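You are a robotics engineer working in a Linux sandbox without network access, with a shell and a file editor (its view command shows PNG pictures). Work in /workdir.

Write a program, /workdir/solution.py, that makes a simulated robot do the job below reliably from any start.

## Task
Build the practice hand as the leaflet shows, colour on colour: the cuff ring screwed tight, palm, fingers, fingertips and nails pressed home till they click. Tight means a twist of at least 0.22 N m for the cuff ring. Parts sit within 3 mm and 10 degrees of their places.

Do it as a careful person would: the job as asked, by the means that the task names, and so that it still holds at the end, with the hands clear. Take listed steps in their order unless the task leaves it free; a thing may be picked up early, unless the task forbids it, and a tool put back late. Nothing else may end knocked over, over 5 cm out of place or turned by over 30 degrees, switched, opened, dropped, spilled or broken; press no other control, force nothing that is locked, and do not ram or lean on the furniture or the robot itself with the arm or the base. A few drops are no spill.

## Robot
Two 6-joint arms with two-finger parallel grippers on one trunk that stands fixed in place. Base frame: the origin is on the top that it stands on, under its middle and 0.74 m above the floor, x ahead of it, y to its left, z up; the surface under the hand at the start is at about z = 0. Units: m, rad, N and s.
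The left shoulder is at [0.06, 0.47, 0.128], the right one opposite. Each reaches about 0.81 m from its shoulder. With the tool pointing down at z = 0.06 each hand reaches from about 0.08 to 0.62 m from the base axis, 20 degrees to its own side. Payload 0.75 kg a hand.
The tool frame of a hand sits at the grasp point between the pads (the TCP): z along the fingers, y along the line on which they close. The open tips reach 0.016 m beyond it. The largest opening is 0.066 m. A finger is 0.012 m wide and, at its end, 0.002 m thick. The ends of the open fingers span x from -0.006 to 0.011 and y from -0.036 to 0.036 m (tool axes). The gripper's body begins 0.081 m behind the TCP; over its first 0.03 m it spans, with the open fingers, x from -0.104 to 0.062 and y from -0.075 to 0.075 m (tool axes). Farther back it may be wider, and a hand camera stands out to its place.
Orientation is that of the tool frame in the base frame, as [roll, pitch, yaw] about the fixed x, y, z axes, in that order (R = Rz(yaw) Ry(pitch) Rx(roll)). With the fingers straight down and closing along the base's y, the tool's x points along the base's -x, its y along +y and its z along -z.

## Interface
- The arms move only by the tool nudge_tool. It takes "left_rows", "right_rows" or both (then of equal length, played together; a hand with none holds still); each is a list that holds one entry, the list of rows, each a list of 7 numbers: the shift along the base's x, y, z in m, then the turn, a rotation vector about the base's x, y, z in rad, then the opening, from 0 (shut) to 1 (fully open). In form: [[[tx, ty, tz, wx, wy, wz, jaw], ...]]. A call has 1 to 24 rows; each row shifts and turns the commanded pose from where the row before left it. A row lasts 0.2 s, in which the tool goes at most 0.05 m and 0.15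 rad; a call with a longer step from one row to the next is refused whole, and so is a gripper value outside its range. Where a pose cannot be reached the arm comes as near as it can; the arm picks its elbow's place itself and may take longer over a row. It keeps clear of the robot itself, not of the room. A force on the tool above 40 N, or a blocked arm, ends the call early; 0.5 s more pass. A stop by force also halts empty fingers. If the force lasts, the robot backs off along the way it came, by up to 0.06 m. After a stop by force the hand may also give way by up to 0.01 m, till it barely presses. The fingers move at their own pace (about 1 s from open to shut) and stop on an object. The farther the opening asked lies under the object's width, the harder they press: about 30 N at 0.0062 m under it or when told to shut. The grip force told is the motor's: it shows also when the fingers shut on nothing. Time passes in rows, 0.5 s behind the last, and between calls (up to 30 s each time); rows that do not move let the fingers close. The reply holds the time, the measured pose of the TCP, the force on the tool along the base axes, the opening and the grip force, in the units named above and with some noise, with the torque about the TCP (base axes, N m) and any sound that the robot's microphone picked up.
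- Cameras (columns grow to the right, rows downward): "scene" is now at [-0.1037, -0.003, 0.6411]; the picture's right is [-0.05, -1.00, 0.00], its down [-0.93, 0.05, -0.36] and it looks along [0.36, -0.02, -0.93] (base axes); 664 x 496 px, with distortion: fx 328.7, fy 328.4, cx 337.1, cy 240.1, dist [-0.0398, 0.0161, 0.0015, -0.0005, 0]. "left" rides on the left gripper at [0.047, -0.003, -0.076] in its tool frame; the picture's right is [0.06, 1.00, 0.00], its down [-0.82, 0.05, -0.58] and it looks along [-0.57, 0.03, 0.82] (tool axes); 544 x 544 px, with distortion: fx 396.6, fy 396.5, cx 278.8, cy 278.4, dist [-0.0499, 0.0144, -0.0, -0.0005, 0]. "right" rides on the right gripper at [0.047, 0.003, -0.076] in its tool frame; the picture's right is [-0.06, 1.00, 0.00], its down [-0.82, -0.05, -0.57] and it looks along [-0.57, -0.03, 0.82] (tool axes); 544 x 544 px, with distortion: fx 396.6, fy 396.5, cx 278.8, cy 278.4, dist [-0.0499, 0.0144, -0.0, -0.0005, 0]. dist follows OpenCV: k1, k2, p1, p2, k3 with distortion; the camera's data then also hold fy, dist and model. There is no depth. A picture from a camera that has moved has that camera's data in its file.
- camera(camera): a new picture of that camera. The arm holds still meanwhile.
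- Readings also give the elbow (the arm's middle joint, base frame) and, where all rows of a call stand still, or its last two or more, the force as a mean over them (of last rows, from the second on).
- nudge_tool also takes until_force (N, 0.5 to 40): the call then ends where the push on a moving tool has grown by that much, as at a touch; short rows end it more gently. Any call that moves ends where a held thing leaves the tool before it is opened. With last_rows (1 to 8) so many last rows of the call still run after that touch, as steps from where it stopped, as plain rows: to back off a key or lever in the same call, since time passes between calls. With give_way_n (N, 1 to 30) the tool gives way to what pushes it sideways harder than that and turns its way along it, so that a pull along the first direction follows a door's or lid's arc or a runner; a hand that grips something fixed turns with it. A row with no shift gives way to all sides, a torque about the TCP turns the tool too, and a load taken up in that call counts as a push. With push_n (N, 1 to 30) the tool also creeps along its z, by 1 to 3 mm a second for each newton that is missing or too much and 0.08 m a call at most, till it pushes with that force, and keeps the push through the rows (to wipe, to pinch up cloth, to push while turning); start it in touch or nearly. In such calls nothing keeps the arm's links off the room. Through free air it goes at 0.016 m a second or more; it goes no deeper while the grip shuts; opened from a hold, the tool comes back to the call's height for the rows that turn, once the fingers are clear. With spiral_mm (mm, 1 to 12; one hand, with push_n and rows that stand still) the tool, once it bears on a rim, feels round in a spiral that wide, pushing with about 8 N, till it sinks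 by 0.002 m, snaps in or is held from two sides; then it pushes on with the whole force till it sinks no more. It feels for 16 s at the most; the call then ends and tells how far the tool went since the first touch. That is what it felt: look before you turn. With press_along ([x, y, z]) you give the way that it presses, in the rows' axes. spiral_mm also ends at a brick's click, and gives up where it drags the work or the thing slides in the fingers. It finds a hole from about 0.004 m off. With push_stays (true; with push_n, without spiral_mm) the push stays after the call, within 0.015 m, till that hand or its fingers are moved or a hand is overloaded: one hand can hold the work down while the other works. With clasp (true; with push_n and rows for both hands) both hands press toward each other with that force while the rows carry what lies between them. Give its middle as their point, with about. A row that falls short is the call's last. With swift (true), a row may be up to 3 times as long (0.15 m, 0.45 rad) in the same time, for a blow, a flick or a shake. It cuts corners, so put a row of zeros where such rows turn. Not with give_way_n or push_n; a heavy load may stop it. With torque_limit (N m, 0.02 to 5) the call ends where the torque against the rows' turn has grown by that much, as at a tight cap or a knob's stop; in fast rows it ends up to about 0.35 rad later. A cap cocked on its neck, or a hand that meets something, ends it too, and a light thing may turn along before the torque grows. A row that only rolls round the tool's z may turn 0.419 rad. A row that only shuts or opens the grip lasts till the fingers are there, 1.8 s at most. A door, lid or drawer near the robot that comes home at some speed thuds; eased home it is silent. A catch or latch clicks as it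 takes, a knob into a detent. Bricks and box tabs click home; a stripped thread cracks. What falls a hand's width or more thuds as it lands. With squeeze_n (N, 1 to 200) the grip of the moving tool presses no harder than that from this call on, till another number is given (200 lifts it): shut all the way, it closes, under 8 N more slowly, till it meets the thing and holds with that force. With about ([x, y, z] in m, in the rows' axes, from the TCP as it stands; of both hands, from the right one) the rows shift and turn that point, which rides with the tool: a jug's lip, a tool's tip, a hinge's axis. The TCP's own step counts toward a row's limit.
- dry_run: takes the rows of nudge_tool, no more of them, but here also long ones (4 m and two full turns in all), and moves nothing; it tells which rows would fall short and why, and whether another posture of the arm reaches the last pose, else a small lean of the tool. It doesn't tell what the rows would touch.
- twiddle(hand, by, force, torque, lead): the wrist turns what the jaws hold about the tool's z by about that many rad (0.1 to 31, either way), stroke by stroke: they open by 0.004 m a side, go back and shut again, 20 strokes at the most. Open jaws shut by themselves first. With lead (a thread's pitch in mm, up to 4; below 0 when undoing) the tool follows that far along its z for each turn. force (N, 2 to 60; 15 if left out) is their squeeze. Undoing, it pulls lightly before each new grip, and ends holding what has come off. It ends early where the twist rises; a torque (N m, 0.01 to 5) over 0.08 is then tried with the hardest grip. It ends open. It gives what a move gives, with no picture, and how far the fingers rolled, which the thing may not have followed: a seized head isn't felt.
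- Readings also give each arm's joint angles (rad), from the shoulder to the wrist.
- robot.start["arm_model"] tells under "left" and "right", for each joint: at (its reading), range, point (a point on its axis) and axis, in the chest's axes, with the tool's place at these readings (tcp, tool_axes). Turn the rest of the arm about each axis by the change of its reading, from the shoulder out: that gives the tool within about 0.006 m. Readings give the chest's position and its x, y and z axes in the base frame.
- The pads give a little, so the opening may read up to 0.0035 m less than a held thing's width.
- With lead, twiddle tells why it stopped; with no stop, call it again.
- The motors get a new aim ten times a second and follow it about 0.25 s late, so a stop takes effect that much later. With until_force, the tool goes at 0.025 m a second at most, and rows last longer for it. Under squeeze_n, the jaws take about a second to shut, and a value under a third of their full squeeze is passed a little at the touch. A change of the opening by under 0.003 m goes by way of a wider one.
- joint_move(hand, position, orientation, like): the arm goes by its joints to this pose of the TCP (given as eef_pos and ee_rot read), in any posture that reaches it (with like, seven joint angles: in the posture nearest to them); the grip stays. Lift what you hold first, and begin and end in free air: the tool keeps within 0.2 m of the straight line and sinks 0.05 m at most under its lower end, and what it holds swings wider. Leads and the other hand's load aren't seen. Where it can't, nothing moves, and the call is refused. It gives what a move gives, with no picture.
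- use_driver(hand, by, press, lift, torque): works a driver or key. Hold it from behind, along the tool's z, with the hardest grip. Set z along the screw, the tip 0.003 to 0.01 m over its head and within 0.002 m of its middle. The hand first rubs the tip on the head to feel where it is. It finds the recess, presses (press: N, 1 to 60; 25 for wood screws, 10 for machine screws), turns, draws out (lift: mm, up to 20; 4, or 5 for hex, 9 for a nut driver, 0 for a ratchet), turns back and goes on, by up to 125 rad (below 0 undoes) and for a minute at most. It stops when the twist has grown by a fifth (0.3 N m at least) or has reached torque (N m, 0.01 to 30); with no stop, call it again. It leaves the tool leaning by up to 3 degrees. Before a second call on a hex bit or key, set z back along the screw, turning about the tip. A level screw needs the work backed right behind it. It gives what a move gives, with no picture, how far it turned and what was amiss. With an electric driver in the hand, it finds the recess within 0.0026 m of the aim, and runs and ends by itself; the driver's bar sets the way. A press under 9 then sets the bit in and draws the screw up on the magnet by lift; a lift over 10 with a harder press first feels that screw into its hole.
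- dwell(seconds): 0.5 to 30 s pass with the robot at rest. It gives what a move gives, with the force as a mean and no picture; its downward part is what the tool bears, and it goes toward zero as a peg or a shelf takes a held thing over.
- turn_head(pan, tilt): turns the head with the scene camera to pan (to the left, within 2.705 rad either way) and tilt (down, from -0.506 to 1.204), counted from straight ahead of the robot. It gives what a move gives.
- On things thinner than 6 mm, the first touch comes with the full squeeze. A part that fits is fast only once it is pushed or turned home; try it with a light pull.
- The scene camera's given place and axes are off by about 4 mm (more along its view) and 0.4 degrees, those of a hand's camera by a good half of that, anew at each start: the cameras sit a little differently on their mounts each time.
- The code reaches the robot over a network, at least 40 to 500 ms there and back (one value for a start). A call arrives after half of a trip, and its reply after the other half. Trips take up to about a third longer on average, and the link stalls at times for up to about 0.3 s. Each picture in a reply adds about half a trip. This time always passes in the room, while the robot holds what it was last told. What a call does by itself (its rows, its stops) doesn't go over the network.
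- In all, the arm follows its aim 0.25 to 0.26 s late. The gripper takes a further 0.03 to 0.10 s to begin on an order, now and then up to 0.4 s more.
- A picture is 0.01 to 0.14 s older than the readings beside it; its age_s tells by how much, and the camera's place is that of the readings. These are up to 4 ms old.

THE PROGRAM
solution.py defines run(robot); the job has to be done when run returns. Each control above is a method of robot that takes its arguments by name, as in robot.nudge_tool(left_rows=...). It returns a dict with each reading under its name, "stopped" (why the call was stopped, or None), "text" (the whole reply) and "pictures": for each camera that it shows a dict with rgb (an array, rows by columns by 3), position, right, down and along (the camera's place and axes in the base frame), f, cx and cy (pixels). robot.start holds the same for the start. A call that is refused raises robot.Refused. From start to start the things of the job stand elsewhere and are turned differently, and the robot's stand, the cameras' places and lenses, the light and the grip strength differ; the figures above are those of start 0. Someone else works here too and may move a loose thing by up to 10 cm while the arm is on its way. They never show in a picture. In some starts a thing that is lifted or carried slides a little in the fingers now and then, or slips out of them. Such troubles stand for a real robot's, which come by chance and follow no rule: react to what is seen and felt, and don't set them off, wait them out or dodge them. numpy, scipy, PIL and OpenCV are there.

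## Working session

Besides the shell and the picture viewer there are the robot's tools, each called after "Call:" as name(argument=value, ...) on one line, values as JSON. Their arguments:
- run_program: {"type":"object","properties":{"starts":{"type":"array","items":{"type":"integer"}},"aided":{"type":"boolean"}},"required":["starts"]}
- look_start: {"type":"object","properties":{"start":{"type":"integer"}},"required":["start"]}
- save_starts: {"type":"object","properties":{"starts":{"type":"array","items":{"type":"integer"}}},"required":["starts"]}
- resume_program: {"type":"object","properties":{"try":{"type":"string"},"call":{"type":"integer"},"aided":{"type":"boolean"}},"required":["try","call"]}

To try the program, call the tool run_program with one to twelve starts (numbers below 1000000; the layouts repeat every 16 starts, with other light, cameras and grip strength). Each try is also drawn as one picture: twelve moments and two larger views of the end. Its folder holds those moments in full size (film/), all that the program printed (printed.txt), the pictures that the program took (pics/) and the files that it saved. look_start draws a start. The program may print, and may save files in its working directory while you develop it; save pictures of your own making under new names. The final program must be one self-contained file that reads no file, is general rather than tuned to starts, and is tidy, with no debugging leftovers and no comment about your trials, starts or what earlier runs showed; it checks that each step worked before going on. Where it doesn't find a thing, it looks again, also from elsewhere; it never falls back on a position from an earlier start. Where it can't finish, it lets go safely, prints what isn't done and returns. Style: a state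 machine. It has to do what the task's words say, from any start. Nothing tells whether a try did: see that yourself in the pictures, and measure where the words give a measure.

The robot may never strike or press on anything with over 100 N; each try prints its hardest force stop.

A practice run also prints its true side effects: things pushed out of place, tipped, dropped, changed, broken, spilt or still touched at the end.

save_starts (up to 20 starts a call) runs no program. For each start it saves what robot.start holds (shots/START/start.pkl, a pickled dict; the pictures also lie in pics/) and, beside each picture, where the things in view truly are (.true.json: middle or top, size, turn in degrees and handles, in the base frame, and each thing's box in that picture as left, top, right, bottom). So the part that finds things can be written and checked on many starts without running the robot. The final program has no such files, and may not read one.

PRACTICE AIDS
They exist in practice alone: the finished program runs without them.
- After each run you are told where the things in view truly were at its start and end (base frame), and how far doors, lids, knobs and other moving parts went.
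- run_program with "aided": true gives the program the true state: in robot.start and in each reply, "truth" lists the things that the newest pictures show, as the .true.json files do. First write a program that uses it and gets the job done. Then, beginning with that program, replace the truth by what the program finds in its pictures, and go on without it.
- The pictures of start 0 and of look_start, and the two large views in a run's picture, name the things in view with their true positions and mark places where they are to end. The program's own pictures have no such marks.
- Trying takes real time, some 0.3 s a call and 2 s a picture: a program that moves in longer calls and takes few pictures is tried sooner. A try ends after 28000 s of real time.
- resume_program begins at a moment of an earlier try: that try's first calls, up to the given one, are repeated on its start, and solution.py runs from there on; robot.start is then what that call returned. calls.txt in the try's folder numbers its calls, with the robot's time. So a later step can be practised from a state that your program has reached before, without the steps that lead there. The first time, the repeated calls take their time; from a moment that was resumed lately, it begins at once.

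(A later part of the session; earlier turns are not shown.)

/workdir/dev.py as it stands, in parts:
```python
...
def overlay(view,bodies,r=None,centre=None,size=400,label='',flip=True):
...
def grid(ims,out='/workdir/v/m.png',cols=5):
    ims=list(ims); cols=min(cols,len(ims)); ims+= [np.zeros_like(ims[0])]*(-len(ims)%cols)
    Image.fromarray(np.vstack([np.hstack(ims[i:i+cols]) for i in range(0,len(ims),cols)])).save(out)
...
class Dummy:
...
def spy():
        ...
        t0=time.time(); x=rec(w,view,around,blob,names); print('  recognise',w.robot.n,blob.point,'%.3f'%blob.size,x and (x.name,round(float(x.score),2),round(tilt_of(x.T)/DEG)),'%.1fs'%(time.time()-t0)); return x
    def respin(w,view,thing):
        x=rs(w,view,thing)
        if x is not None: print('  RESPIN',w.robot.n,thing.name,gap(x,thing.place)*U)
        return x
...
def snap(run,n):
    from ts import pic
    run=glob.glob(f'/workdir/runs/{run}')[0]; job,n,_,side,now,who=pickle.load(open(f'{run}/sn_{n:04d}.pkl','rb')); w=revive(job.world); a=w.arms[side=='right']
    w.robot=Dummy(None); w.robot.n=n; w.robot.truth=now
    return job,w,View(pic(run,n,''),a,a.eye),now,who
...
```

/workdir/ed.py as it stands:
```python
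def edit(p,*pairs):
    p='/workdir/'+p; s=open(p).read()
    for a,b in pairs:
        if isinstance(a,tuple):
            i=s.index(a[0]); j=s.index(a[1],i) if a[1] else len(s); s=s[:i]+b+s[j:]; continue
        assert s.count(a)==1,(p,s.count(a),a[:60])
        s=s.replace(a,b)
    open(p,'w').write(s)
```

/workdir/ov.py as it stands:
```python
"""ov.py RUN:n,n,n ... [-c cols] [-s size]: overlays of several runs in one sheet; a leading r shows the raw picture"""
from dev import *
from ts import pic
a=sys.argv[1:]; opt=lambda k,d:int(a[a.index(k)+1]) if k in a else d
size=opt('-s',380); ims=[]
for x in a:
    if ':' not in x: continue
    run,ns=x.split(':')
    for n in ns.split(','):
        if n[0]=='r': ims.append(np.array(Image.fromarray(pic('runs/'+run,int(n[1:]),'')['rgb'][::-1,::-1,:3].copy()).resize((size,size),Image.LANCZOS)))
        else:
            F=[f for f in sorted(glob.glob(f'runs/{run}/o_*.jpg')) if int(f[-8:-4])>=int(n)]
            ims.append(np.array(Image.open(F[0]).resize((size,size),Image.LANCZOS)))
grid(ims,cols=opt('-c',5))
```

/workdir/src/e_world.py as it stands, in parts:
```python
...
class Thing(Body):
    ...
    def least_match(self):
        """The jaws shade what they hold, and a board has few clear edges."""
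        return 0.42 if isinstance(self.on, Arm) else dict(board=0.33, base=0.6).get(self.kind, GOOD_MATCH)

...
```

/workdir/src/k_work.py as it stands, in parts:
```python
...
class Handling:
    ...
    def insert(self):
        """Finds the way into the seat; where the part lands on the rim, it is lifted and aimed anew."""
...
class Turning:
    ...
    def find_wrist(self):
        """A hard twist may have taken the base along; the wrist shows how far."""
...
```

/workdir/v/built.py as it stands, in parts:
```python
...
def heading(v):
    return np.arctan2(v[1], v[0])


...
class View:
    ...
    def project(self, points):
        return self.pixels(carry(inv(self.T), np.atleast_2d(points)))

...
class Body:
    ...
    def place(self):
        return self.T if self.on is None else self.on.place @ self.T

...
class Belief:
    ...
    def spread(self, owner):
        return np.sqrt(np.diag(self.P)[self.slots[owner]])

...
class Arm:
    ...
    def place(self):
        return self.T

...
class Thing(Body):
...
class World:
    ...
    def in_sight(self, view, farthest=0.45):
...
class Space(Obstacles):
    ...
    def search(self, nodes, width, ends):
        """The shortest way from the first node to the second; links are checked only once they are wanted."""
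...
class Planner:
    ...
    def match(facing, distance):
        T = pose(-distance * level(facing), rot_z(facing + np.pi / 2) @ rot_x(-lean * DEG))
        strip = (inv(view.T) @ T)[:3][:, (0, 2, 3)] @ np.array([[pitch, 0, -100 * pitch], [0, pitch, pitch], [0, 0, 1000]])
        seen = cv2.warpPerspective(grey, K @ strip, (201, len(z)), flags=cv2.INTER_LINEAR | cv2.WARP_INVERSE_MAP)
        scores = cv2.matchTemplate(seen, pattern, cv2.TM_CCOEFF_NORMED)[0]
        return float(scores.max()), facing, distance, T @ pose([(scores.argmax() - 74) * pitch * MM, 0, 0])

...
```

```bash
cd /workdir; cat > /tmp/t2.py <<'E'
import sys; sys.path.insert(0,'/workdir')
from dev import *
job,w,view,now,who=snap('040_start23',249); t=job.turning; t.arm.picture=lambda: view
Thing.least_match=0.3
t.find_wrist(); print(w['wrist'].match,w['wrist'].seen,heading(w['wrist'].place[:3,0])/DEG,w['ring'].match,w['base'].match)
for b in w.things.values(): b.mute=False
grid([overlay(view,w.in_sight(view)+[t.arm.jaws],r=90,centre=view.project(w['wrist'].middle)[0],size=600)])
E
python3 /tmp/t2.py; python3 lg.py 040_start23 257 330 -v | grep -v settle | cut -c1-150 | head -40
```

```text
0.43973911784074615 221.0 13.515436196490343 0.6828992228644424 0.9664332383846335
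  look 257 l ok |ring m0.66 n233 d[1,-0.5,1.2,0,-1.1,1.8]
    run missing [] bad []
#257 CHOOSE the ring
#257 APPROACH the palm r 0 L0 b0
  look 262 r ok |palm m0.77 n433 d[-0.6,0.2,0.4,0,0,0.2]
  look 262 r ok |palm m0.77 n424 d[0,0,0,0,0,0]
#262 GRASP the palm
  look 264 r ok |palm m0.80 n522 d[0.2,0.6,0.7,0.1,0,0]
    grip 268 w22.9 f33
  look 271 r ok |palm m0.80 n584 d[0.4,-0.4,-0.2,-0.1,0,0]
    lift True in hand [0.6,0.5,-0.8,-0.1,0,-0.1] w22.9
#271 CARRY the palm r 0 L0 b0
  look 273 r ok |palm m0.81 n574 d[0,0,0,0,0,0]
  look 273 r FAIL |palm m0.81 n578 d[0,0,0,0,0,0] |wrist m0.00 n0 d[0,0,0,0,0,0]
  look 273 r ok |palm m0.81 n576 d[0,0,0,0,0,0] |base m0.98 n138 d[-0.3,0.1,-0.8,-0.1,0.1,0]
#273 PUT the palm
  look 275 r ok |palm m0.80 n580 d[0,0,0,0,0,0]
  look 275 r FAIL |palm m0.81 n581 d[0,0,0,0,0,0] |wrist m0.00 n0 d[0,0,0,0,0,0]
  look 275 r ok |palm m0.80 n581 d[0,0,0,0,0,0] |base m0.99 n138 d[0.4,0.2,-0.1,0,0,-0.1]
    lower 279 off [-0.3,0.3,12.1,0.5,-0.2,0] F [-1,-3,-1] w22.9
    draw_out 281 off [-1.1,-0.7,18.7,0.3,0,0.1] F [-1,-3,-4] w22.9
  look 283 r ok |palm m0.80 n583 d[0,0,0,0,0,0]
  look 283 r FAIL |palm m0.80 n587 d[0,0,0,0,0,0] |wrist m0.00 n0 d[0,0,0,0,0,0]
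  look 283 r ok |palm m0.80 n578 d[0,0,0,0,0,0] |base m0.99 n140 d[-0.2,0.2,0.4,0,0,0.1]
    lower 287 off [-0.7,0.2,11.7,0.4,-0.2,0.1] F [-1,2,10] w22.9
    draw_out 289 off [-0.7,-0.5,19.9,0.4,-0.1,0.1] F [-1,-4,-4] w22.9
  look 291 r ok |palm m0.80 n584 d[-0.1,-0.1,0,-0.1,0.1,0]
  look 291 r FAIL |palm m0.80 n575 d[0,0,0,0,0,0] |wrist m0.00 n0 d[0,0,0,0,0,0]
  look 291 r ok |palm m0.81 n584 d[0,0,0,0,0,0] |base m0.99 n139 d[0,0.4,0.5,0.1,0,0]
    lower 295 off [-0.4,0.4,11.7,0.4,-0.2,0.1] F [-1,1,9] w22.9
    draw_out 297 off [-0.2,0,17.3,0.5,-0.2,0.1] F [0,-2,-3] w22.9
  look 299 r ok |palm m0.78 n573 d[-0.2,-0.1,0,-0.1,0.1,0]
  look 299 r FAIL |palm m0.77 n582 d[0,0,0,0,0,0] |wrist m0.00 n0 d[0,0,0,0,0,0]
  look 299 r ok |palm m0.77 n584 d[0,0,0,0,0,0] |base m0.97 n140 d[0.4,0.5,0.6,0.1,0,-0.1]
    lower 307 off [1.3,0.6,13.4,0.4,-0.1,0] F [0,4,12] w22.9
    draw_out 309 off [1.4,0.1,19.7,0.2,-0.1,0] F [-1,-4,-3] w22.9
  look 311 r ok |palm m0.80 n572 d[0,0,0,0,0,0]
  look 311 r FAIL |palm m0.81 n571 d[0,0,0,0,0,0] |wrist m0.00 n0 d[0,0,0,0,0,0]
  look 311 r ok |palm m0.81 n573 d[0,0,0,0,0,0] |base m0.98 n138 d[0.3,-0.2,-0.8,-0.1,0,-0.1]
    lower 316 off [0.1,2.9,13.6,0.8,-0.3,0] F [0,3,11] w22.9
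```

View /workdir/v/m.png

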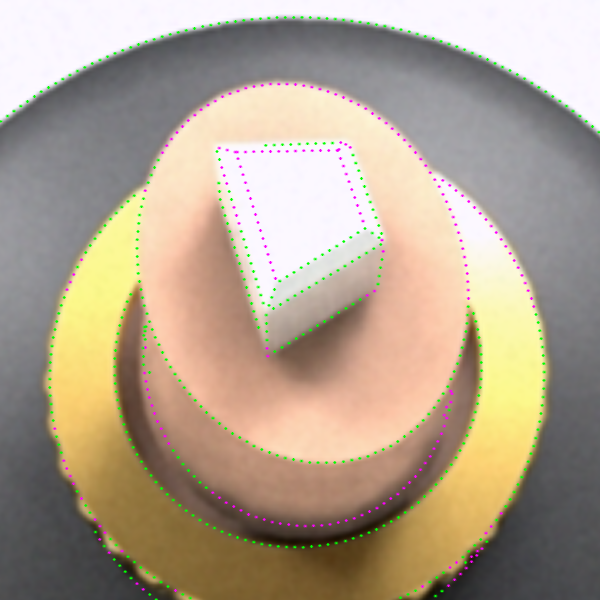

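```bash
cd /workdir; sed -i 's/dict(board=0.33, base=0.6)/dict(board=0.33, wrist=0.38, base=0.6)/' src/e_world.py
```

```text
(no output)
```

Call:
run_program(starts=[33,46,18,20,22,24,26,28,31,35], aided=true)

```text
start 33: the program ran to its end; ended at 503 s after 235 calls; force stops 0; side effects: none; picture: runs/042_start33/film.png
truly, at the start (base frame, m): practice hand base middle [0.25, 0.002, 0.019], turned -44.0 degrees; wrist piece middle [0.019, 0.181, 0.025], turned 35.0 degrees; cuff ring middle [0.078, -0.312, 0.008], turned -67.0 degrees; palm piece middle [0.351, -0.262, 0.055], turned -95.0 degrees; red-banded finger middle [0.37, 0.191, 0.019], turned -16.0 degrees; red-banded fingertip middle [0.165, 0.119, 0.018], turned -79.0 degrees; red nail tip middle [0.162, -0.278, 0.03], turned -93.0 degrees; yellow-banded finger middle [0.06, 0.295, 0.025], turned 18.0 degrees; yellow-banded fingertip middle [0.365, -0.074, 0.02], turned 157.0 degrees; yellow nail tip middle [0.157, -0.374, 0.03], turned -93.0 degrees; green-banded finger middle [0.089, 0.23, 0.027], turned 77.0 degrees; green-banded fingertip middle [0.33, 0.389, 0.022], turned 131.0 degrees; green nail tip middle [0.165, -0.23, 0.03], turned -93.0 degrees; blue-banded finger middle [0.362, 0.3, 0.026], turned 88.0 degrees; blue-banded fingertip middle [0.102, 0.03, 0.021], turned 52.0 degrees; blue nail tip middle [0.168, -0.182, 0.03], turned -93.0 degrees
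truly, at the end (base frame, m): practice hand base middle [0.244, 0.003, 0.019], turned 63.0 degrees; wrist piece middle [0.244, 0.003, 0.05], turned 62.0 degrees; cuff ring middle [0.244, 0.003, 0.026], turned -6.0 degrees; palm piece middle [0.351, -0.262, 0.055], turned -95.0 degrees; red-banded finger middle [0.37, 0.191, 0.019], turned -16.0 degrees; red-banded fingertip middle [0.165, 0.119, 0.018], turned -79.0 degrees; red nail tip middle [0.162, -0.278, 0.03], turned -93.0 degrees; yellow-banded finger middle [0.06, 0.295, 0.025], turned 18.0 degrees; yellow nail tip middle [0.157, -0.374, 0.03], turned -93.0 degrees; green-banded finger middle [0.089, 0.23, 0.027], turned 77.0 degrees; green-banded fingertip middle [0.33, 0.389, 0.022], turned 131.0 degrees; green nail tip middle [0.165, -0.23, 0.03], turned -93.0 degrees; blue-banded finger middle [0.362, 0.3, 0.026], turned 88.0 degrees; blue-banded fingertip middle [0.102, 0.03, 0.021], turned 52.0 degrees; blue nail tip middle [0.168, -0.182, 0.03], turned -93.0 degrees; purple-banded finger middle [0.37, 0.244, 0.02], turned 145.0 degrees
TypeError('spy.<locals>.respin() takes 3 positional arguments but 4 were given') seated 2 owed 0 tight True {'the ring': 1} 235 calls 1050 s

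start 46: the program ran to its end; ended at 512 s after 298 calls; force stops 0; side effects: none; picture: runs/042_start46/film.png
truly, at the start (base frame, m): practice hand base middle [0.229, -0.015, 0.019], turned -87.0 degrees; wrist piece middle [0.017, 0.242, 0.025], turned 124.0 degrees; cuff ring middle [0.063, -0.283, 0.008], turned -13.0 degrees; palm piece middle [0.289, -0.287, 0.055], turned 49.0 degrees; red-banded finger middle [0.121, 0.047, 0.019], turned 84.0 degrees; red-banded fingertip middle [0.286, 0.156, 0.028], turned -65.0 degrees; red nail tip middle [0.156, -0.28, 0.03], turned -94.0 degrees; yellow-banded finger middle [0.179, 0.108, 0.025], turned 150.0 degrees; yellow-banded fingertip middle [0.165, 0.212, 0.008], turned 90.0 degrees; yellow nail tip middle [0.15, -0.375, 0.03], turned -94.0 degrees; green-banded finger middle [0.344, 0.092, 0.027], turned 177.0 degrees; green-banded fingertip middle [0.336, 0.432, 0.022], turned -109.0 degrees; green nail tip middle [0.16, -0.232, 0.03], turned -94.0 degrees; blue-banded finger middle [0.298, 0.078, 0.026], turned -153.0 degrees; blue-banded fingertip middle [0.058, 0.085, 0.021], turned 126.0 degrees; blue nail tip middle [0.164, -0.184, 0.03], turned -94.0 degrees
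truly, at the end (base frame, m): practice hand base middle [0.23, -0.021, 0.019], turned 40.0 degrees; wrist piece middle [0.229, -0.021, 0.05], turned 40.0 degrees; cuff ring middle [0.23, -0.021, 0.026], turned 1.0 degrees; palm piece middle [0.289, -0.287, 0.055], turned 49.0 degrees; red-banded finger middle [0.121, 0.047, 0.019], turned 84.0 degrees; red-banded fingertip middle [0.286, 0.156, 0.028], turned -65.0 degrees; red nail tip middle [0.156, -0.28, 0.03], turned -94.0 degrees; yellow-banded finger middle [0.179, 0.108, 0.025], turned 150.0 degrees; yellow-banded fingertip middle [0.165, 0.212, 0.008], turned 90.0 degrees; yellow nail tip middle [0.15, -0.375, 0.03], turned -94.0 degrees; green-banded finger middle [0.344, 0.092, 0.027], turned 177.0 degrees; green-banded fingertip middle [0.336, 0.432, 0.022], turned -109.0 degrees; green nail tip middle [0.16, -0.232, 0.03], turned -94.0 degrees; blue-banded finger middle [0.298, 0.078, 0.026], turned -153.0 degrees; blue-banded fingertip middle [0.058, 0.085, 0.021], turned 126.0 degrees; blue nail tip middle [0.164, -0.184, 0.03], turned -94.0 degrees
TypeError('spy.<locals>.respin() takes 3 positional arguments but 4 were given') seated 2 owed 0 tight True {} 298 calls 1061 s

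start 18: the program ran to its end; ended at 472 s after 238 calls; force stops 0; side effects: none; picture: runs/042_start18/film.png
truly, at the start (base frame, m): practice hand base middle [0.128, 0.052, 0.019], turned 1.0 degrees; wrist piece middle [0.248, 0.138, 0.025], turned 176.0 degrees; cuff ring middle [0.342, 0.307, 0.008], turned -101.0 degrees; palm piece middle [0.01, 0.251, 0.055], turned 69.0 degrees; red-banded finger middle [0.231, -0.282, 0.019], turned 123.0 degrees; red-banded fingertip middle [0.262, -0.235, 0.018], turned 112.0 degrees; red nail tip middle [0.165, 0.259, 0.03], turned 87.0 degrees; yellow-banded finger middle [0.096, -0.228, 0.035], turned -65.0 degrees; yellow-banded fingertip middle [0.014, -0.135, 0.02], turned 50.0 degrees; yellow nail tip middle [0.169, 0.355, 0.03], turned 87.0 degrees; green-banded finger middle [0.029, 0.109, 0.027], turned 41.0 degrees; green-banded fingertip middle [0.169, -0.037, 0.022], turned -103.0 degrees; green nail tip middle [0.162, 0.211, 0.03], turned 87.0 degrees; blue-banded finger middle [0.266, 0.069, 0.026], turned 66.0 degrees; blue-banded fingertip middle [0.251, -0.114, 0.021], turned -71.0 degrees; blue nail tip middle [0.16, 0.164, 0.03], turned 87.0 degrees
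truly, at the end (base frame, m): practice hand base middle [0.128, 0.052, 0.019], turned 16.0 degrees; wrist piece middle [0.128, 0.052, 0.05], turned 17.0 degrees; cuff ring middle [0.128, 0.052, 0.026], turned 107.0 degrees; palm piece middle [0.01, 0.251, 0.055], turned 69.0 degrees; red-banded finger middle [0.231, -0.282, 0.019], turned 123.0 degrees; red-banded fingertip middle [0.262, -0.235, 0.018], turned 112.0 degrees; red nail tip middle [0.165, 0.259, 0.03], turned 87.0 degrees; yellow-banded finger middle [0.096, -0.228, 0.035], turned -65.0 degrees; yellow-banded fingertip middle [0.014, -0.135, 0.02], turned 50.0 degrees; yellow nail tip middle [0.169, 0.355, 0.03], turned 87.0 degrees; green-banded finger middle [0.029, 0.109, 0.027], turned 41.0 degrees; green-banded fingertip middle [0.169, -0.037, 0.022], turned -103.0 degrees; green nail tip middle [0.162, 0.211, 0.03], turned 87.0 degrees; blue-banded finger middle [0.266, 0.069, 0.026], turned 66.0 degrees; blue-banded fingertip middle [0.251, -0.114, 0.021], turned -71.0 degrees; blue nail tip middle [0.16, 0.164, 0.03], turned 87.0 degrees
TypeError('spy.<locals>.respin() takes 3 positional arguments but 4 were given') seated 2 owed 0 tight True {} 238 calls 1015 s

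start 20: the program ran to its end; ended at 423 s after 227 calls; force stops 0; side effects: none; picture: runs/042_start20/film.png
truly, at the start (base frame, m): practice hand base middle [0.225, -0.026, 0.019], turned 4.0 degrees; wrist piece middle [0.056, 0.197, 0.025], turned 24.0 degrees; cuff ring middle [0.03, -0.125, 0.008], turned -166.0 degrees; palm piece middle [0.36, -0.161, 0.055], turned 85.0 degrees; red-banded finger middle [0.37, 0.229, 0.019], turned -7.0 degrees; red-banded fingertip middle [0.291, 0.223, 0.028], turned -101.0 degrees; red nail tip middle [0.216, -0.295, 0.03], turned -89.0 degrees; yellow-banded finger middle [0.162, 0.073, 0.025], turned -55.0 degrees; yellow-banded fingertip middle [0.083, 0.291, 0.02], turned -168.0 degrees; yellow nail tip middle [0.218, -0.391, 0.03], turned -89.0 degrees; green-banded finger middle [0.279, 0.09, 0.027], turned 35.0 degrees; green-banded fingertip middle [0.373, 0.073, 0.022], turned -144.0 degrees; green nail tip middle [0.216, -0.247, 0.03], turned -89.0 degrees; blue-banded finger middle [0.352, -0.071, 0.026], turned 156.0 degrees; blue-banded fingertip middle [0.323, 0.316, 0.008], turned -80.0 degrees; blue nail tip middle [0.215, -0.199, 0.03], turned -89.0 degrees
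truly, at the end (base frame, m): practice hand base middle [0.226, -0.024, 0.019], turned -29.0 degrees; wrist piece middle [0.226, -0.024, 0.05], turned -29.0 degrees; cuff ring middle [0.226, -0.024, 0.026], turned -121.0 degrees; palm piece middle [0.36, -0.161, 0.055], turned 85.0 degrees; red-banded finger middle [0.37, 0.229, 0.019], turned -7.0 degrees; red-banded fingertip middle [0.291, 0.223, 0.028], turned -101.0 degrees; red nail tip middle [0.216, -0.295, 0.03], turned -89.0 degrees; yellow-banded finger middle [0.162, 0.073, 0.025], turned -55.0 degrees; yellow-banded fingertip middle [0.083, 0.291, 0.02], turned -168.0 degrees; yellow nail tip middle [0.218, -0.391, 0.03], turned -89.0 degrees; green-banded finger middle [0.279, 0.09, 0.027], turned 35.0 degrees; green nail tip middle [0.216, -0.247, 0.03], turned -89.0 degrees; blue-banded fingertip middle [0.323, 0.316, 0.008], turned -80.0 degrees; blue nail tip middle [0.215, -0.199, 0.03], turned -89.0 degrees; purple-banded finger middle [0.122, -0.052, 0.02], turned 100.0 degrees; purple-banded fingertip middle [0.341, 0.135, 0.018], turned 107.0 degrees
TypeError('spy.<locals>.respin() takes 3 positional arguments but 4 were given') seated 2 owed 0 tight True {} 227 calls 879 s

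start 22: the program ran to its end; ended at 487 s after 233 calls; force stops 0; side effects: none; picture: runs/042_start22/film.png
truly, at the start (base frame, m): practice hand base middle [0.197, 0.04, 0.019], turned -90.0 degrees; wrist piece middle [0.014, 0.193, 0.025], turned -1.0 degrees; cuff ring middle [0.096, 0.151, 0.008], turned -80.0 degrees; palm piece middle [0.133, -0.238, 0.055], turned -86.0 degrees; red-banded finger middle [0.115, 0.228, 0.019], turned 162.0 degrees; red-banded fingertip middle [0.329, 0.003, 0.018], turned 134.0 degrees; red nail tip middle [0.248, -0.211, 0.03], turned -75.0 degrees; yellow-banded finger middle [0.319, 0.206, 0.035], turned 55.0 degrees; yellow-banded fingertip middle [0.306, 0.465, 0.02], turned -65.0 degrees; yellow nail tip middle [0.273, -0.304, 0.03], turned -75.0 degrees; green-banded finger middle [0.274, 0.158, 0.037], turned 179.0 degrees; green-banded fingertip middle [0.383, 0.465, 0.022], turned 41.0 degrees; green nail tip middle [0.236, -0.165, 0.03], turned -75.0 degrees; blue-banded finger middle [0.296, 0.252, 0.036], turned 39.0 degrees; blue-banded fingertip middle [0.317, 0.097, 0.021], turned -8.0 degrees; blue nail tip middle [0.224, -0.118, 0.03], turned -75.0 degrees
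truly, at the end (base frame, m): practice hand base middle [0.197, 0.04, 0.019], turned 39.0 degrees; wrist piece middle [0.197, 0.04, 0.05], turned 39.0 degrees; cuff ring middle [0.197, 0.04, 0.026], turned -95.0 degrees; palm piece middle [0.133, -0.238, 0.055], turned -86.0 degrees; red-banded finger middle [0.115, 0.228, 0.019], turned 162.0 degrees; red-banded fingertip middle [0.329, 0.003, 0.018], turned 134.0 degrees; red nail tip middle [0.248, -0.211, 0.03], turned -75.0 degrees; yellow-banded finger middle [0.319, 0.206, 0.035], turned 55.0 degrees; yellow-banded fingertip middle [0.306, 0.465, 0.02], turned -65.0 degrees; yellow nail tip middle [0.273, -0.304, 0.03], turned -75.0 degrees; green-banded finger middle [0.274, 0.158, 0.037], turned 179.0 degrees; green-banded fingertip middle [0.383, 0.465, 0.022], turned 41.0 degrees; green nail tip middle [0.236, -0.165, 0.03], turned -75.0 degrees; blue-banded finger middle [0.296, 0.252, 0.036], turned 39.0 degrees; blue-banded fingertip middle [0.317, 0.097, 0.021], turned -8.0 degrees; blue nail tip middle [0.224, -0.118, 0.03], turned -75.0 degrees
TypeError('spy.<locals>.respin() takes 3 positional arguments but 4 were given') seated 2 owed 0 tight True {} 233 calls 1007 s

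start 24: the program ran to its end; ended at 546 s after 251 calls; force stops 0; side effects: none; picture: runs/042_start24/film.png
truly, at the start (base frame, m): practice hand base middle [0.211, 0.017, 0.019], turned 8.0 degrees; wrist piece middle [0.059, 0.199, 0.025], turned -80.0 degrees; cuff ring middle [0.075, -0.132, 0.008], turned -136.0 degrees; palm piece middle [0.331, -0.139, 0.055], turned -2.0 degrees; red-banded finger middle [0.119, 0.254, 0.019], turned -90.0 degrees; red-banded fingertip middle [0.189, 0.464, 0.018], turned 10.0 degrees; red nail tip middle [0.236, -0.224, 0.03], turned -57.0 degrees; yellow-banded finger middle [0.318, 0.435, 0.025], turned 70.0 degrees; yellow-banded fingertip middle [0.162, 0.347, 0.02], turned -74.0 degrees; yellow nail tip middle [0.289, -0.304, 0.03], turned -57.0 degrees; green-banded finger middle [0.353, 0.049, 0.027], turned 158.0 degrees; green-banded fingertip middle [0.263, 0.289, 0.032], turned -130.0 degrees; green nail tip middle [0.209, -0.184, 0.03], turned -57.0 degrees; blue-banded finger middle [0.257, 0.126, 0.026], turned 134.0 degrees; blue-banded fingertip middle [0.098, 0.026, 0.021], turned 69.0 degrees; blue nail tip middle [0.183, -0.144, 0.03], turned -57.0 degrees
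truly, at the end (base frame, m): practice hand base middle [0.211, 0.018, 0.019], turned 39.0 degrees; wrist piece middle [0.211, 0.018, 0.05], turned 40.0 degrees; cuff ring middle [0.211, 0.018, 0.026], turned 111.0 degrees; palm piece middle [0.331, -0.139, 0.055], turned -2.0 degrees; red-banded finger middle [0.119, 0.254, 0.019], turned -90.0 degrees; red-banded fingertip middle [0.189, 0.464, 0.018], turned 10.0 degrees; red nail tip middle [0.236, -0.224, 0.03], turned -57.0 degrees; yellow-banded finger middle [0.318, 0.435, 0.025], turned 70.0 degrees; yellow-banded fingertip middle [0.162, 0.347, 0.02], turned -74.0 degrees; yellow nail tip middle [0.289, -0.304, 0.03], turned -57.0 degrees; green-banded fingertip middle [0.263, 0.289, 0.032], turned -130.0 degrees; green nail tip middle [0.209, -0.184, 0.03], turned -57.0 degrees; blue-banded finger middle [0.257, 0.126, 0.026], turned 134.0 degrees; blue-banded fingertip middle [0.098, 0.026, 0.021], turned 69.0 degrees; blue nail tip middle [0.183, -0.144, 0.03], turned -57.0 degrees; purple-banded finger middle [0.339, 0.185, 0.02], turned -165.0 degrees
TypeError('spy.<locals>.respin() takes 3 positional arguments but 4 were given') seated 2 owed 0 tight True {} 251 calls 1027 s

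start 26: the program ran to its end; ended at 396 s after 222 calls; force stops 0; side effects: none; picture: runs/042_start26/film.png
truly, at the start (base frame, m): practice hand base middle [0.298, 0.005, 0.019], turned 52.0 degrees; wrist piece middle [0.101, 0.191, 0.025], turned -48.0 degrees; cuff ring middle [0.027, -0.16, 0.008], turned 116.0 degrees; palm piece middle [0.367, -0.291, 0.013], turned -108.0 degrees; red-banded finger middle [0.339, 0.416, 0.019], turned 73.0 degrees; red-banded fingertip middle [0.419, 0.253, 0.018], turned 0.0 degrees; red nail tip middle [0.187, -0.256, 0.03], turned -90.0 degrees; yellow-banded finger middle [0.13, 0.056, 0.025], turned -77.0 degrees; yellow-banded fingertip middle [0.189, 0.379, 0.02], turned 87.0 degrees; yellow nail tip middle [0.188, -0.352, 0.03], turned -90.0 degrees; green-banded finger middle [0.112, 0.299, 0.027], turned -157.0 degrees; green-banded fingertip middle [0.335, 0.163, 0.022], turned 112.0 degrees; green nail tip middle [0.187, -0.208, 0.03], turned -90.0 degrees; blue-banded finger middle [0.111, -0.05, 0.026], turned 151.0 degrees; blue-banded fingertip middle [0.16, 0.01, 0.021], turned -170.0 degrees; blue nail tip middle [0.187, -0.16, 0.03], turned -90.0 degrees
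truly, at the end (base frame, m): practice hand base middle [0.3, 0.005, 0.019], turned 28.0 degrees; wrist piece middle [0.3, 0.006, 0.05], turned 27.0 degrees; cuff ring middle [0.3, 0.005, 0.026], turned -38.0 degrees; palm piece middle [0.367, -0.291, 0.013], turned -108.0 degrees; red-banded finger middle [0.339, 0.416, 0.019], turned 73.0 degrees; red-banded fingertip middle [0.419, 0.253, 0.018], turned 0.0 degrees; red nail tip middle [0.187, -0.256, 0.03], turned -90.0 degrees; yellow-banded finger middle [0.13, 0.056, 0.025], turned -77.0 degrees; yellow-banded fingertip middle [0.189, 0.379, 0.02], turned 87.0 degrees; yellow nail tip middle [0.188, -0.352, 0.03], turned -90.0 degrees; green-banded finger middle [0.112, 0.299, 0.027], turned -157.0 degrees; green-banded fingertip middle [0.335, 0.163, 0.022], turned 112.0 degrees; green nail tip middle [0.187, -0.208, 0.03], turned -90.0 degrees; blue-banded finger middle [0.111, -0.05, 0.026], turned 151.0 degrees; blue-banded fingertip middle [0.16, 0.01, 0.021], turned -170.0 degrees; blue nail tip middle [0.187, -0.16, 0.03], turned -90.0 degrees
TypeError('spy.<locals>.respin() takes 3 positional arguments but 4 were given') seated 2 owed 0 tight True {} 222 calls 789 s

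start 28: the program ran to its end; ended at 475 s after 226 calls; force stops 0; side effects: none; picture: runs/042_start28/film.png
truly, at the start (base frame, m): practice hand base middle [0.092, -0.229, 0.019], turned 93.0 degrees; wrist piece middle [0.137, 0.161, 0.025], turned 122.0 degrees; cuff ring middle [0.388, -0.252, 0.008], turned 116.0 degrees; palm piece middle [0.362, -0.392, 0.014], turned 72.0 degrees; red-banded finger middle [0.359, 0.318, 0.019], turned 48.0 degrees; red-banded fingertip middle [0.053, 0.227, 0.018], turned -162.0 degrees; red nail tip middle [0.199, -0.276, 0.03], turned -91.0 degrees; yellow-banded finger middle [0.387, 0.374, 0.025], turned -21.0 degrees; yellow-banded fingertip middle [0.237, -0.009, 0.02], turned 88.0 degrees; yellow nail tip middle [0.197, -0.372, 0.03], turned -91.0 degrees; green-banded finger middle [0.121, -0.001, 0.027], turned 130.0 degrees; green-banded fingertip middle [0.067, 0.184, 0.022], turned 4.0 degrees; green nail tip middle [0.2, -0.228, 0.03], turned -91.0 degrees; blue-banded finger middle [0.178, -0.012, 0.026], turned 60.0 degrees; blue-banded fingertip middle [0.138, 0.343, 0.021], turned 100.0 degrees; blue nail tip middle [0.201, -0.18, 0.03], turned -91.0 degrees
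truly, at the end (base frame, m): practice hand base middle [0.086, -0.229, 0.019], turned -81.0 degrees; wrist piece middle [0.086, -0.228, 0.05], turned -81.0 degrees; cuff ring middle [0.086, -0.229, 0.026], turned -172.0 degrees; palm piece middle [0.362, -0.392, 0.014], turned 72.0 degrees; red-banded finger middle [0.359, 0.318, 0.019], turned 48.0 degrees; red-banded fingertip middle [0.053, 0.227, 0.018], turned -162.0 degrees; red nail tip middle [0.199, -0.276, 0.03], turned -91.0 degrees; yellow-banded finger middle [0.387, 0.374, 0.025], turned -21.0 degrees; yellow-banded fingertip middle [0.237, -0.009, 0.02], turned 88.0 degrees; green-banded finger middle [0.121, -0.001, 0.027], turned 130.0 degrees; green-banded fingertip middle [0.067, 0.184, 0.022], turned 4.0 degrees; green nail tip middle [0.2, -0.228, 0.03], turned -91.0 degrees; blue-banded finger middle [0.178, -0.012, 0.026], turned 60.0 degrees; blue-banded fingertip middle [0.138, 0.343, 0.021], turned 100.0 degrees; blue nail tip middle [0.201, -0.18, 0.03], turned -91.0 degrees; purple-banded finger middle [0.262, 0.077, 0.02], turned -142.0 degrees
TypeError('spy.<locals>.respin() takes 3 positional arguments but 4 were given') seated 2 owed 0 tight True {} 226 calls 957 s

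start 31: the program ran to its end; ended at 573 s after 264 calls; force stops 0; side effects: none; picture: runs/042_start31/film.png
truly, at the start (base frame, m): practice hand base middle [0.203, -0.024, 0.019], turned 91.0 degrees; wrist piece middle [0.061, 0.153, 0.025], turned -155.0 degrees; cuff ring middle [0.128, -0.218, 0.008], turned 164.0 degrees; palm piece middle [0.341, -0.055, 0.055], turned 26.0 degrees; red-banded finger middle [0.143, 0.346, 0.019], turned -120.0 degrees; red-banded fingertip middle [0.328, 0.31, 0.018], turned -121.0 degrees; red nail tip middle [0.301, -0.267, 0.03], turned -82.0 degrees; yellow-banded finger middle [0.093, 0.056, 0.025], turned -6.0 degrees; yellow-banded fingertip middle [0.37, 0.386, 0.02], turned 54.0 degrees; yellow nail tip middle [0.314, -0.362, 0.03], turned -82.0 degrees; green-banded finger middle [0.132, 0.279, 0.027], turned -120.0 degrees; green-banded fingertip middle [0.206, 0.296, 0.032], turned -11.0 degrees; green nail tip middle [0.295, -0.219, 0.03], turned -82.0 degrees; blue-banded finger middle [0.363, 0.267, 0.026], turned -91.0 degrees; blue-banded fingertip middle [0.033, 0.225, 0.021], turned 28.0 degrees; blue nail tip middle [0.288, -0.172, 0.03], turned -82.0 degrees
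truly, at the end (base frame, m): practice hand base middle [0.21, -0.023, 0.019], turned -31.0 degrees; wrist piece middle [0.21, -0.023, 0.05], turned -31.0 degrees; cuff ring middle [0.21, -0.023, 0.026], turned -157.0 degrees; palm piece middle [0.341, -0.055, 0.055], turned 26.0 degrees; red-banded finger middle [0.143, 0.346, 0.019], turned -120.0 degrees; red-banded fingertip middle [0.328, 0.31, 0.018], turned -121.0 degrees; red nail tip middle [0.301, -0.267, 0.03], turned -82.0 degrees; yellow-banded finger middle [0.093, 0.056, 0.025], turned -6.0 degrees; yellow-banded fingertip middle [0.37, 0.386, 0.02], turned 54.0 degrees; yellow nail tip middle [0.314, -0.362, 0.03], turned -82.0 degrees; green-banded finger middle [0.132, 0.279, 0.027], turned -120.0 degrees; green-banded fingertip middle [0.206, 0.296, 0.032], turned -11.0 degrees; green nail tip middle [0.295, -0.219, 0.03], turned -82.0 degrees; blue-banded finger middle [0.363, 0.267, 0.026], turned -91.0 degrees; blue-banded fingertip middle [0.033, 0.225, 0.021], turned 28.0 degrees; blue nail tip middle [0.288, -0.172, 0.03], turned -82.0 degrees
TypeError('spy.<locals>.respin() takes 3 positional arguments but 4 were given') seated 2 owed 0 tight True {} 264 calls 1060 s

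start 35: the program ran to its end; ended at 633 s after 362 calls; force stops 0; side effects: none; picture: runs/042_start35/film.png
truly, at the start (base frame, m): practice hand base middle [0.272, 0.008, 0.019], turned -141.0 degrees; wrist piece middle [0.145, 0.127, 0.025], turned 6.0 degrees; cuff ring middle [0.156, -0.235, 0.008], turned 127.0 degrees; palm piece middle [0.228, -0.476, 0.055], turned 117.0 degrees; red-banded finger middle [0.469, 0.326, 0.019], turned -142.0 degrees; red-banded fingertip middle [0.354, 0.22, 0.018], turned 85.0 degrees; red nail tip middle [0.229, -0.23, 0.03], turned -90.0 degrees; yellow-banded finger middle [0.018, 0.294, 0.025], turned -117.0 degrees; yellow-banded fingertip middle [-0.004, 0.186, 0.02], turned 48.0 degrees; yellow nail tip middle [0.23, -0.326, 0.03], turned -90.0 degrees; green-banded finger middle [0.339, 0.259, 0.009], turned 83.0 degrees; green-banded fingertip middle [0.105, 0.256, 0.022], turned 88.0 degrees; green nail tip middle [0.23, -0.182, 0.03], turned -90.0 degrees; blue-banded finger middle [0.362, 0.408, 0.026], turned -139.0 degrees; blue-banded fingertip middle [0.283, 0.421, 0.021], turned -31.0 degrees; blue nail tip middle [0.23, -0.134, 0.03], turned -90.0 degrees
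truly, at the end (base frame, m): practice hand base middle [0.269, 0.006, 0.019], turned -79.0 degrees; wrist piece middle [0.269, 0.006, 0.05], turned -78.0 degrees; cuff ring middle [0.269, 0.006, 0.026], turned -171.0 degrees; palm piece middle [0.228, -0.476, 0.055], turned 117.0 degrees; red-banded finger middle [0.469, 0.326, 0.019], turned -142.0 degrees; red-banded fingertip middle [0.354, 0.22, 0.018], turned 85.0 degrees; red nail tip middle [0.229, -0.23, 0.03], turned -90.0 degrees; yellow-banded finger middle [0.018, 0.294, 0.025], turned -117.0 degrees; yellow-banded fingertip middle [-0.004, 0.186, 0.02], turned 48.0 degrees; yellow nail tip middle [0.23, -0.326, 0.03], turned -90.0 degrees; green-banded finger middle [0.339, 0.259, 0.009], turned 83.0 degrees; green-banded fingertip middle [0.105, 0.256, 0.022], turned 88.0 degrees; green nail tip middle [0.23, -0.182, 0.03], turned -90.0 degrees; blue-banded finger middle [0.362, 0.408, 0.026], turned -139.0 degrees; blue-banded fingertip middle [0.283, 0.421, 0.021], turned -31.0 degrees; blue nail tip middle [0.23, -0.134, 0.03], turned -90.0 degrees
TypeError('spy.<locals>.respin() takes 3 positional arguments but 4 were given') seated 2 owed 0 tight True {'the wrist': 4} 362 calls 1256 s
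```

```bash
cd /workdir; python3 - <<'E'
from ed import edit
edit('dev.py',("""    def respin(w,view,thing):
        x=rs(w,view,thing)""","""    def respin(w,view,thing,*a):
        x=rs(w,view,thing,*a)"""))
E
for s in 33 46 18 20 22 24 26 28 31 35; do echo $s $(python3 lg.py 042_start$s -v | grep -E 'roll [0-9]+ True by 2 |screw ' | python3 -c "
import sys,re
for l in sys.stdin:
    m=re.match(r'\s+screw (-?\d+) (\w+) (.*)',l)
    if m: t=eval(m.group(3)); print('[',m.group(1),m.group(2)[0],'base',t[-1][2],']',end=' ')
    else: print(re.search(r'Tz (\S+) F \[.*,(.*)\]',l).expand(r'\1/\2'),end=' ')
"); done; python3 lg.py 042_start35 0 260 -b | head -40;  python3 lg.py 042_start46 0 260 -b | head -30
```

```text
33 [ 332 F base 62 ] [ 332 F base 62 ] 0.32/4 0.22/2 0.38/3 0.46/3 0.57/1 [ 72 T base 63 ]
46 [ 332 F base 42 ] [ 332 F base 40 ] 0.42/8 0.55/7 0.57/8 [ 90 T base 40 ]
18 [ 332 F base 16 ] [ 332 F base 16 ] 0.43/2 0.50/1 0.58/1 [ 67 T base 16 ]
20 [ 332 F base -28 ] [ 333 F base -28 ] 0.33/0 0.48/1 0.46/3 0.33/1 0.39/1 0.56/3 0.67/0 [ 76 T base -29 ]
22 [ 332 F base 38 ] [ 332 F base 38 ] 0.42/6 0.61/2 0.76/4 [ 69 T base 39 ]
24 [ 332 F base 39 ] [ 333 F base 38 ] 0.17/7 0.31/4 0.39/5 0.45/3 0.59/5 0.69/5 [ 73 T base 39 ]
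26 [ 333 F base 28 ] [ 332 F base 28 ] 0.38/3 0.45/0 0.35/1 0.19/4 0.43/5 0.52/0 0.61/2 [ 77 T base 28 ]
28 [ 333 F base -81 ] [ 331 F base -81 ] 0.22/19 0.26/14 0.35/11 0.55/10 0.64/11 [ 74 T base -81 ]
31 [ 332 F base -30 ] [ 332 F base -30 ] 0.48/2 0.47/2 0.31/1 0.59/1 0.66/1 [ 90 T base -31 ]
35 [ 332 F base -79 ] [ 332 F base -79 ] 0.54/7 0.68/8 0.74/7 [ 82 T base -79 ]
#0 READY finding the parts
  RESPIN 9 base [  -0.01   -0.02    0.02    0.08    0.02 -126.22]
#71 TURN_BASE finding the parts
#88 APPROACH the wrist l 0.4 L12 b0
the wrist: the base is not where it was
#102 RECOVER the wrist
    let_go TRUE wrist [95,-129,-26,0] tilt 0
#114 APPROACH the wrist r 0.3 L12 b180
the wrist: the wrist does not go in
#207 RECOVER the wrist
    let_go TRUE wrist [25,-132,-26,-21] tilt 0
#220 APPROACH the wrist l 2 L35 b0
    let_go TRUE wrist [0,0,0,1] tilt 0
#259 APPROACH the ring r 5.8 L0 b110
#0 READY finding the parts
  RESPIN 9 base [  0.    -0.02  -0.06   0.07   0.07 -85.29]
#70 TURN_BASE finding the parts
  RESPIN 86 base [  0.01   0.02   0.15  -0.01   0.22 -20.39]
#86 TURN_BASE the base
#100 TURN_BASE the base
#114 TURN_BASE the base
#128 TURN_BASE the base
#143 APPROACH the wrist l 0.3 L12 b0
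    let_go TRUE wrist [-1,1,0,0] tilt 0
#185 APPROACH the ring r 5.7 L0 b150
    let_go TRUE ring [-1,1,4,-14] tilt 0
#226 SCREW the ring
#247 SCREW the ring
```

```bash
cd /workdir; python3 lg.py 042_start46 68 145 -v | grep -E 'move_base|roll|RESPIN|TURN' | cut -c1-170; python3 lg.py 042_start35 71 135 -v | grep -vE 'settle|recogn' | cut -c1-150 | head -50
```

```text
#70 TURN_BASE finding the parts
    roll 81 True by -140 q6 -73 Tz -0.59 F [-1,-4,1] z 31.1
  RESPIN 86 base [  0.01   0.02   0.15  -0.01   0.22 -20.39]
    move_base left [ 0.67 -0.77 -0.02  0.03 -0.13 38.16] [('base',[0.23,-0.015,0.019],10,0,[0,0.038])]
#86 TURN_BASE the base
    roll 95 True by -43 q6 -25 Tz -0.53 F [0,4,10] z 31.5
    move_base left [ 1.31 -0.04  0.01 -0.13 -0.15 33.7 ] [('base',[0.229,-0.015,0.019],15,0,[0,0.038])]
#100 TURN_BASE the base
    roll 109 True by -38 q6 -23 Tz -0.24 F [-2,5,10] z 31.4
    move_base left [ 1.64  3.4   0.04 -0.23 -0.18 28.12] [('base',[0.231,-0.019,0.019],20,0,[0,0.038])]
#114 TURN_BASE the base
    roll 123 True by -33 q6 -20 Tz -0.40 F [1,-2,7] z 31.5
    move_base left [ 0.08  3.13  0.02 -0.28 -0.19 25.11] [('base',[0.231,-0.019,0.019],23,0,[0,0.038])]
#128 TURN_BASE the base
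    roll 138 True by -30 q6 -19 Tz -0.48 F [1,-3,0] z 31.7
    move_base left [-1.87  1.06  0.01 -0.3  -0.19  6.6 ] [('base',[0.231,-0.017,0.019],42,0,[0,0.038])]
#71 CHOOSE finding the parts
#71 TURN_BASE finding the parts
  look 73 l ok |base m0.89 n438 d[0.8,-1.1,-0.9,-0.1,0,0]
  look 75 l ok |base m0.86 n493 d[0.6,-1.2,0.8,-0.1,-0.1,-0.1]
    grip 82 w48.6 f30
    roll 83 True by -64 q6 -32 Tz -0.42 F [1,-2,1] z 31.6
  look 88 l ok |base m0.94 n439 d[-0.3,0.6,-1.3,0,0,1.6]
    move_base left [ 4.34  2.44  0.12 -0.05 -0.14 -1.  ] [('base',[0.269,0.007,0.019],-80,0,[0,0.038])]
#88 CHOOSE the base
#88 APPROACH the wrist l 0.4 L12 b0
  look 91 l ok |wrist m0.91 n260 d[0,-0.7,0,0,0,0]
  look 91 l ok |wrist m0.90 n267 d[0,0,0,0,0,0]
#91 GRASP the wrist
  look 93 l ok |wrist m0.89 n325 d[0.5,0.6,0,0.1,0,-0.1]
    grip 97 w32.6 f31
  look 100 l ok |wrist m0.88 n318 d[0.4,-0.1,-0.3,0,0,-0.1]
    lift True in hand [1.5,-0.1,0,0.1,0.3,0.4] w32.6
#100 CARRY the wrist l 0.4 L12 b0
  look 102 l ok |wrist m0.87 n313 d[0,0.1,0,0,0,0]
  look 102 l FAIL |wrist m0.87 n317 d[0,0,0,0,0,0] |base m0.57 n217 d[0,0,0,0,0,0]
  look 102 l FAIL |wrist m0.87 n320 d[0,0,0,0,0,0] |base m0.53 n216 d[0,0,0,0,0,0]
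the wrist: the base is not where it was
#102 RECOVER the wrist
    grip 103 w32.6 f30
    draw_out 104 off [-2.2,-2.1,28.7,0.3,0,0] F [2,-3,0] w32.6
#104 CARRY the wrist l 4.4 L12 b0 ->(0.15,-0.10)
  look 106 l ok |wrist m0.88 n316 d[0,0,0,0,0,0]
#106 PUT the wrist
    lower 109 off [2.5,-0.3,-0.1,0.1,-0.4,0] F [0,-3,9] w32.6
#109 LET_GO the wrist
  look 114 l ok |wrist m0.89 n308 d[-0.5,0.5,-1.2,0.1,-0.1,-0.2]
    let_go TRUE wrist [95,-129,-26,0] tilt 0
#114 CHOOSE the wrist
#114 APPROACH the wrist r 0.3 L12 b180
  look 119 r ok |wrist m0.89 n261 d[0.8,1.9,0.2,0.2,-0.2,0]
  look 119 r ok |wrist m0.89 n260 d[0,0,-0.1,0,0,0]
#119 GRASP the wrist
  look 121 r ok |wrist m0.90 n322 d[0.2,-0.4,-0.7,-0.1,0,0.1]
    grip 125 w32.6 f30
  look 128 r ok |wrist m0.88 n311 d[0,0.2,-0.8,-0.1,0,0.2]
    lift True in hand [0.6,0,0.2,0,0.1,-0.1] w32.6
#128 CARRY the wrist r 0.3 L12 b180
  look 130 r ok |wrist m0.88 n308 d[0,0,-0.1,0,0,-0.1]
  look 130 r ok |wrist m0.88 n310 d[0,0,0,0,0,0] |base m0.74 n218 d[1.2,0.4,-1.3,0,0.1,2.9]
#130 PUT the wrist
  look 132 r ok |wrist m0.87 n309 d[0,0,0,0,0,0]
  look 132 r ok |wrist m0.88 n309 d[0,0,0,0,0,0] |base m0.82 n225 d[0.2,0.1,-0.2,0.1,0,0.7]
```

```bash
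cd /workdir; python3 lg.py 042_start35 130 260 -v | grep -E 'lower|look.*base|RESPIN' | cut -c1-150 | awk 'NR<14 || NR>30' | head -36; python3 - <<'E'
import sys; sys.path.insert(0,'/workdir')
from dev import *
for n in (88,102,132,146,214,226):
    try: job,w,view,now,who=snap('042_start35',n)
    except Exception as e: continue
    print(n,round(heading(w['base'].place[:3,0])/DEG,1),w['base'].place[:2,3]*1e3,now.get('base',{}).get('yaw'),now.get('base',{}).get('centre'),w.belief.spread(w['base'])*U)
E
python3 ov.py 042_start35:88,102,r102,132 042_start46:86,r86,100,r100 -c 4 -s 380
```

```text
  look 130 r ok |wrist m0.88 n310 d[0,0,0,0,0,0] |base m0.74 n218 d[1.2,0.4,-1.3,0,0.1,2.9]
  look 132 r ok |wrist m0.88 n309 d[0,0,0,0,0,0] |base m0.82 n225 d[0.2,0.1,-0.2,0.1,0,0.7]
    lower 136 off [-0.6,0.1,10.3,0.1,0.4,0.2] F [-2,-2,9] w32.6
  look 140 r ok |wrist m0.88 n310 d[0,0,0,0,0,0] |base m0.81 n224 d[0.1,1,0.2,0.2,-0.1,0.1]
    lower 146 off [-2.2,-0.1,7.9,0,0.5,-0.1] F [-3,-4,7] w32.6
  look 153 r ok |wrist m0.88 n309 d[0,-0.1,0,-0.2,0,0] |base m0.82 n230 d[0,-0.2,-0.2,0,0,0.1]
    lower 161 off [-1.8,0.4,10.5,0.3,0.5,0] F [0,-1,10] w32.6
  look 166 r ok |wrist m0.86 n305 d[0,0,0,-0.1,0,0] |base m0.85 n241 d[0.2,0.1,0.5,0.1,0,0.1]
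    lower 174 off [-2.7,1.3,11.5,0.3,0.5,-0.1] F [0,-1,10] w32.6
  look 178 r ok |wrist m0.89 n300 d[0,0,0,-0.1,0,0] |base m0.86 n247 d[0.3,0.2,-0.1,0.1,0,0.1]
    lower 186 off [-0.4,0.2,11.1,0,0.4,0.1] F [-1,-1,9] w32.6
  look 190 r ok |wrist m0.86 n301 d[0,0,0,0,0,0] |base m0.88 n244 d[0.3,-0.2,0.3,0.1,0,0]
    lower 197 off [-3.8,1.3,12.8,0.4,0.5,0.1] F [0,-1,8] w32.6
88 -81.0 [266.46   8.25] -80.0 [0.269, 0.007, 0.019] [ 3.    3.    0.2   0.15  0.15 12.  ]
102 -79.7 [264.24   8.35] -80.0 [0.269, 0.007, 0.019] [0.91 0.73 0.19 0.14 0.14 0.58]
132 -76.8 [265.01   8.8 ] -80.0 [0.269, 0.007, 0.019] [1.75 1.11 0.29 0.19 0.19 1.69]
226 -75.7 [263.68   8.84] -79.0 [0.269, 0.006, 0.019] [0.73 0.71 0.24 0.13 0.13 0.59]
```

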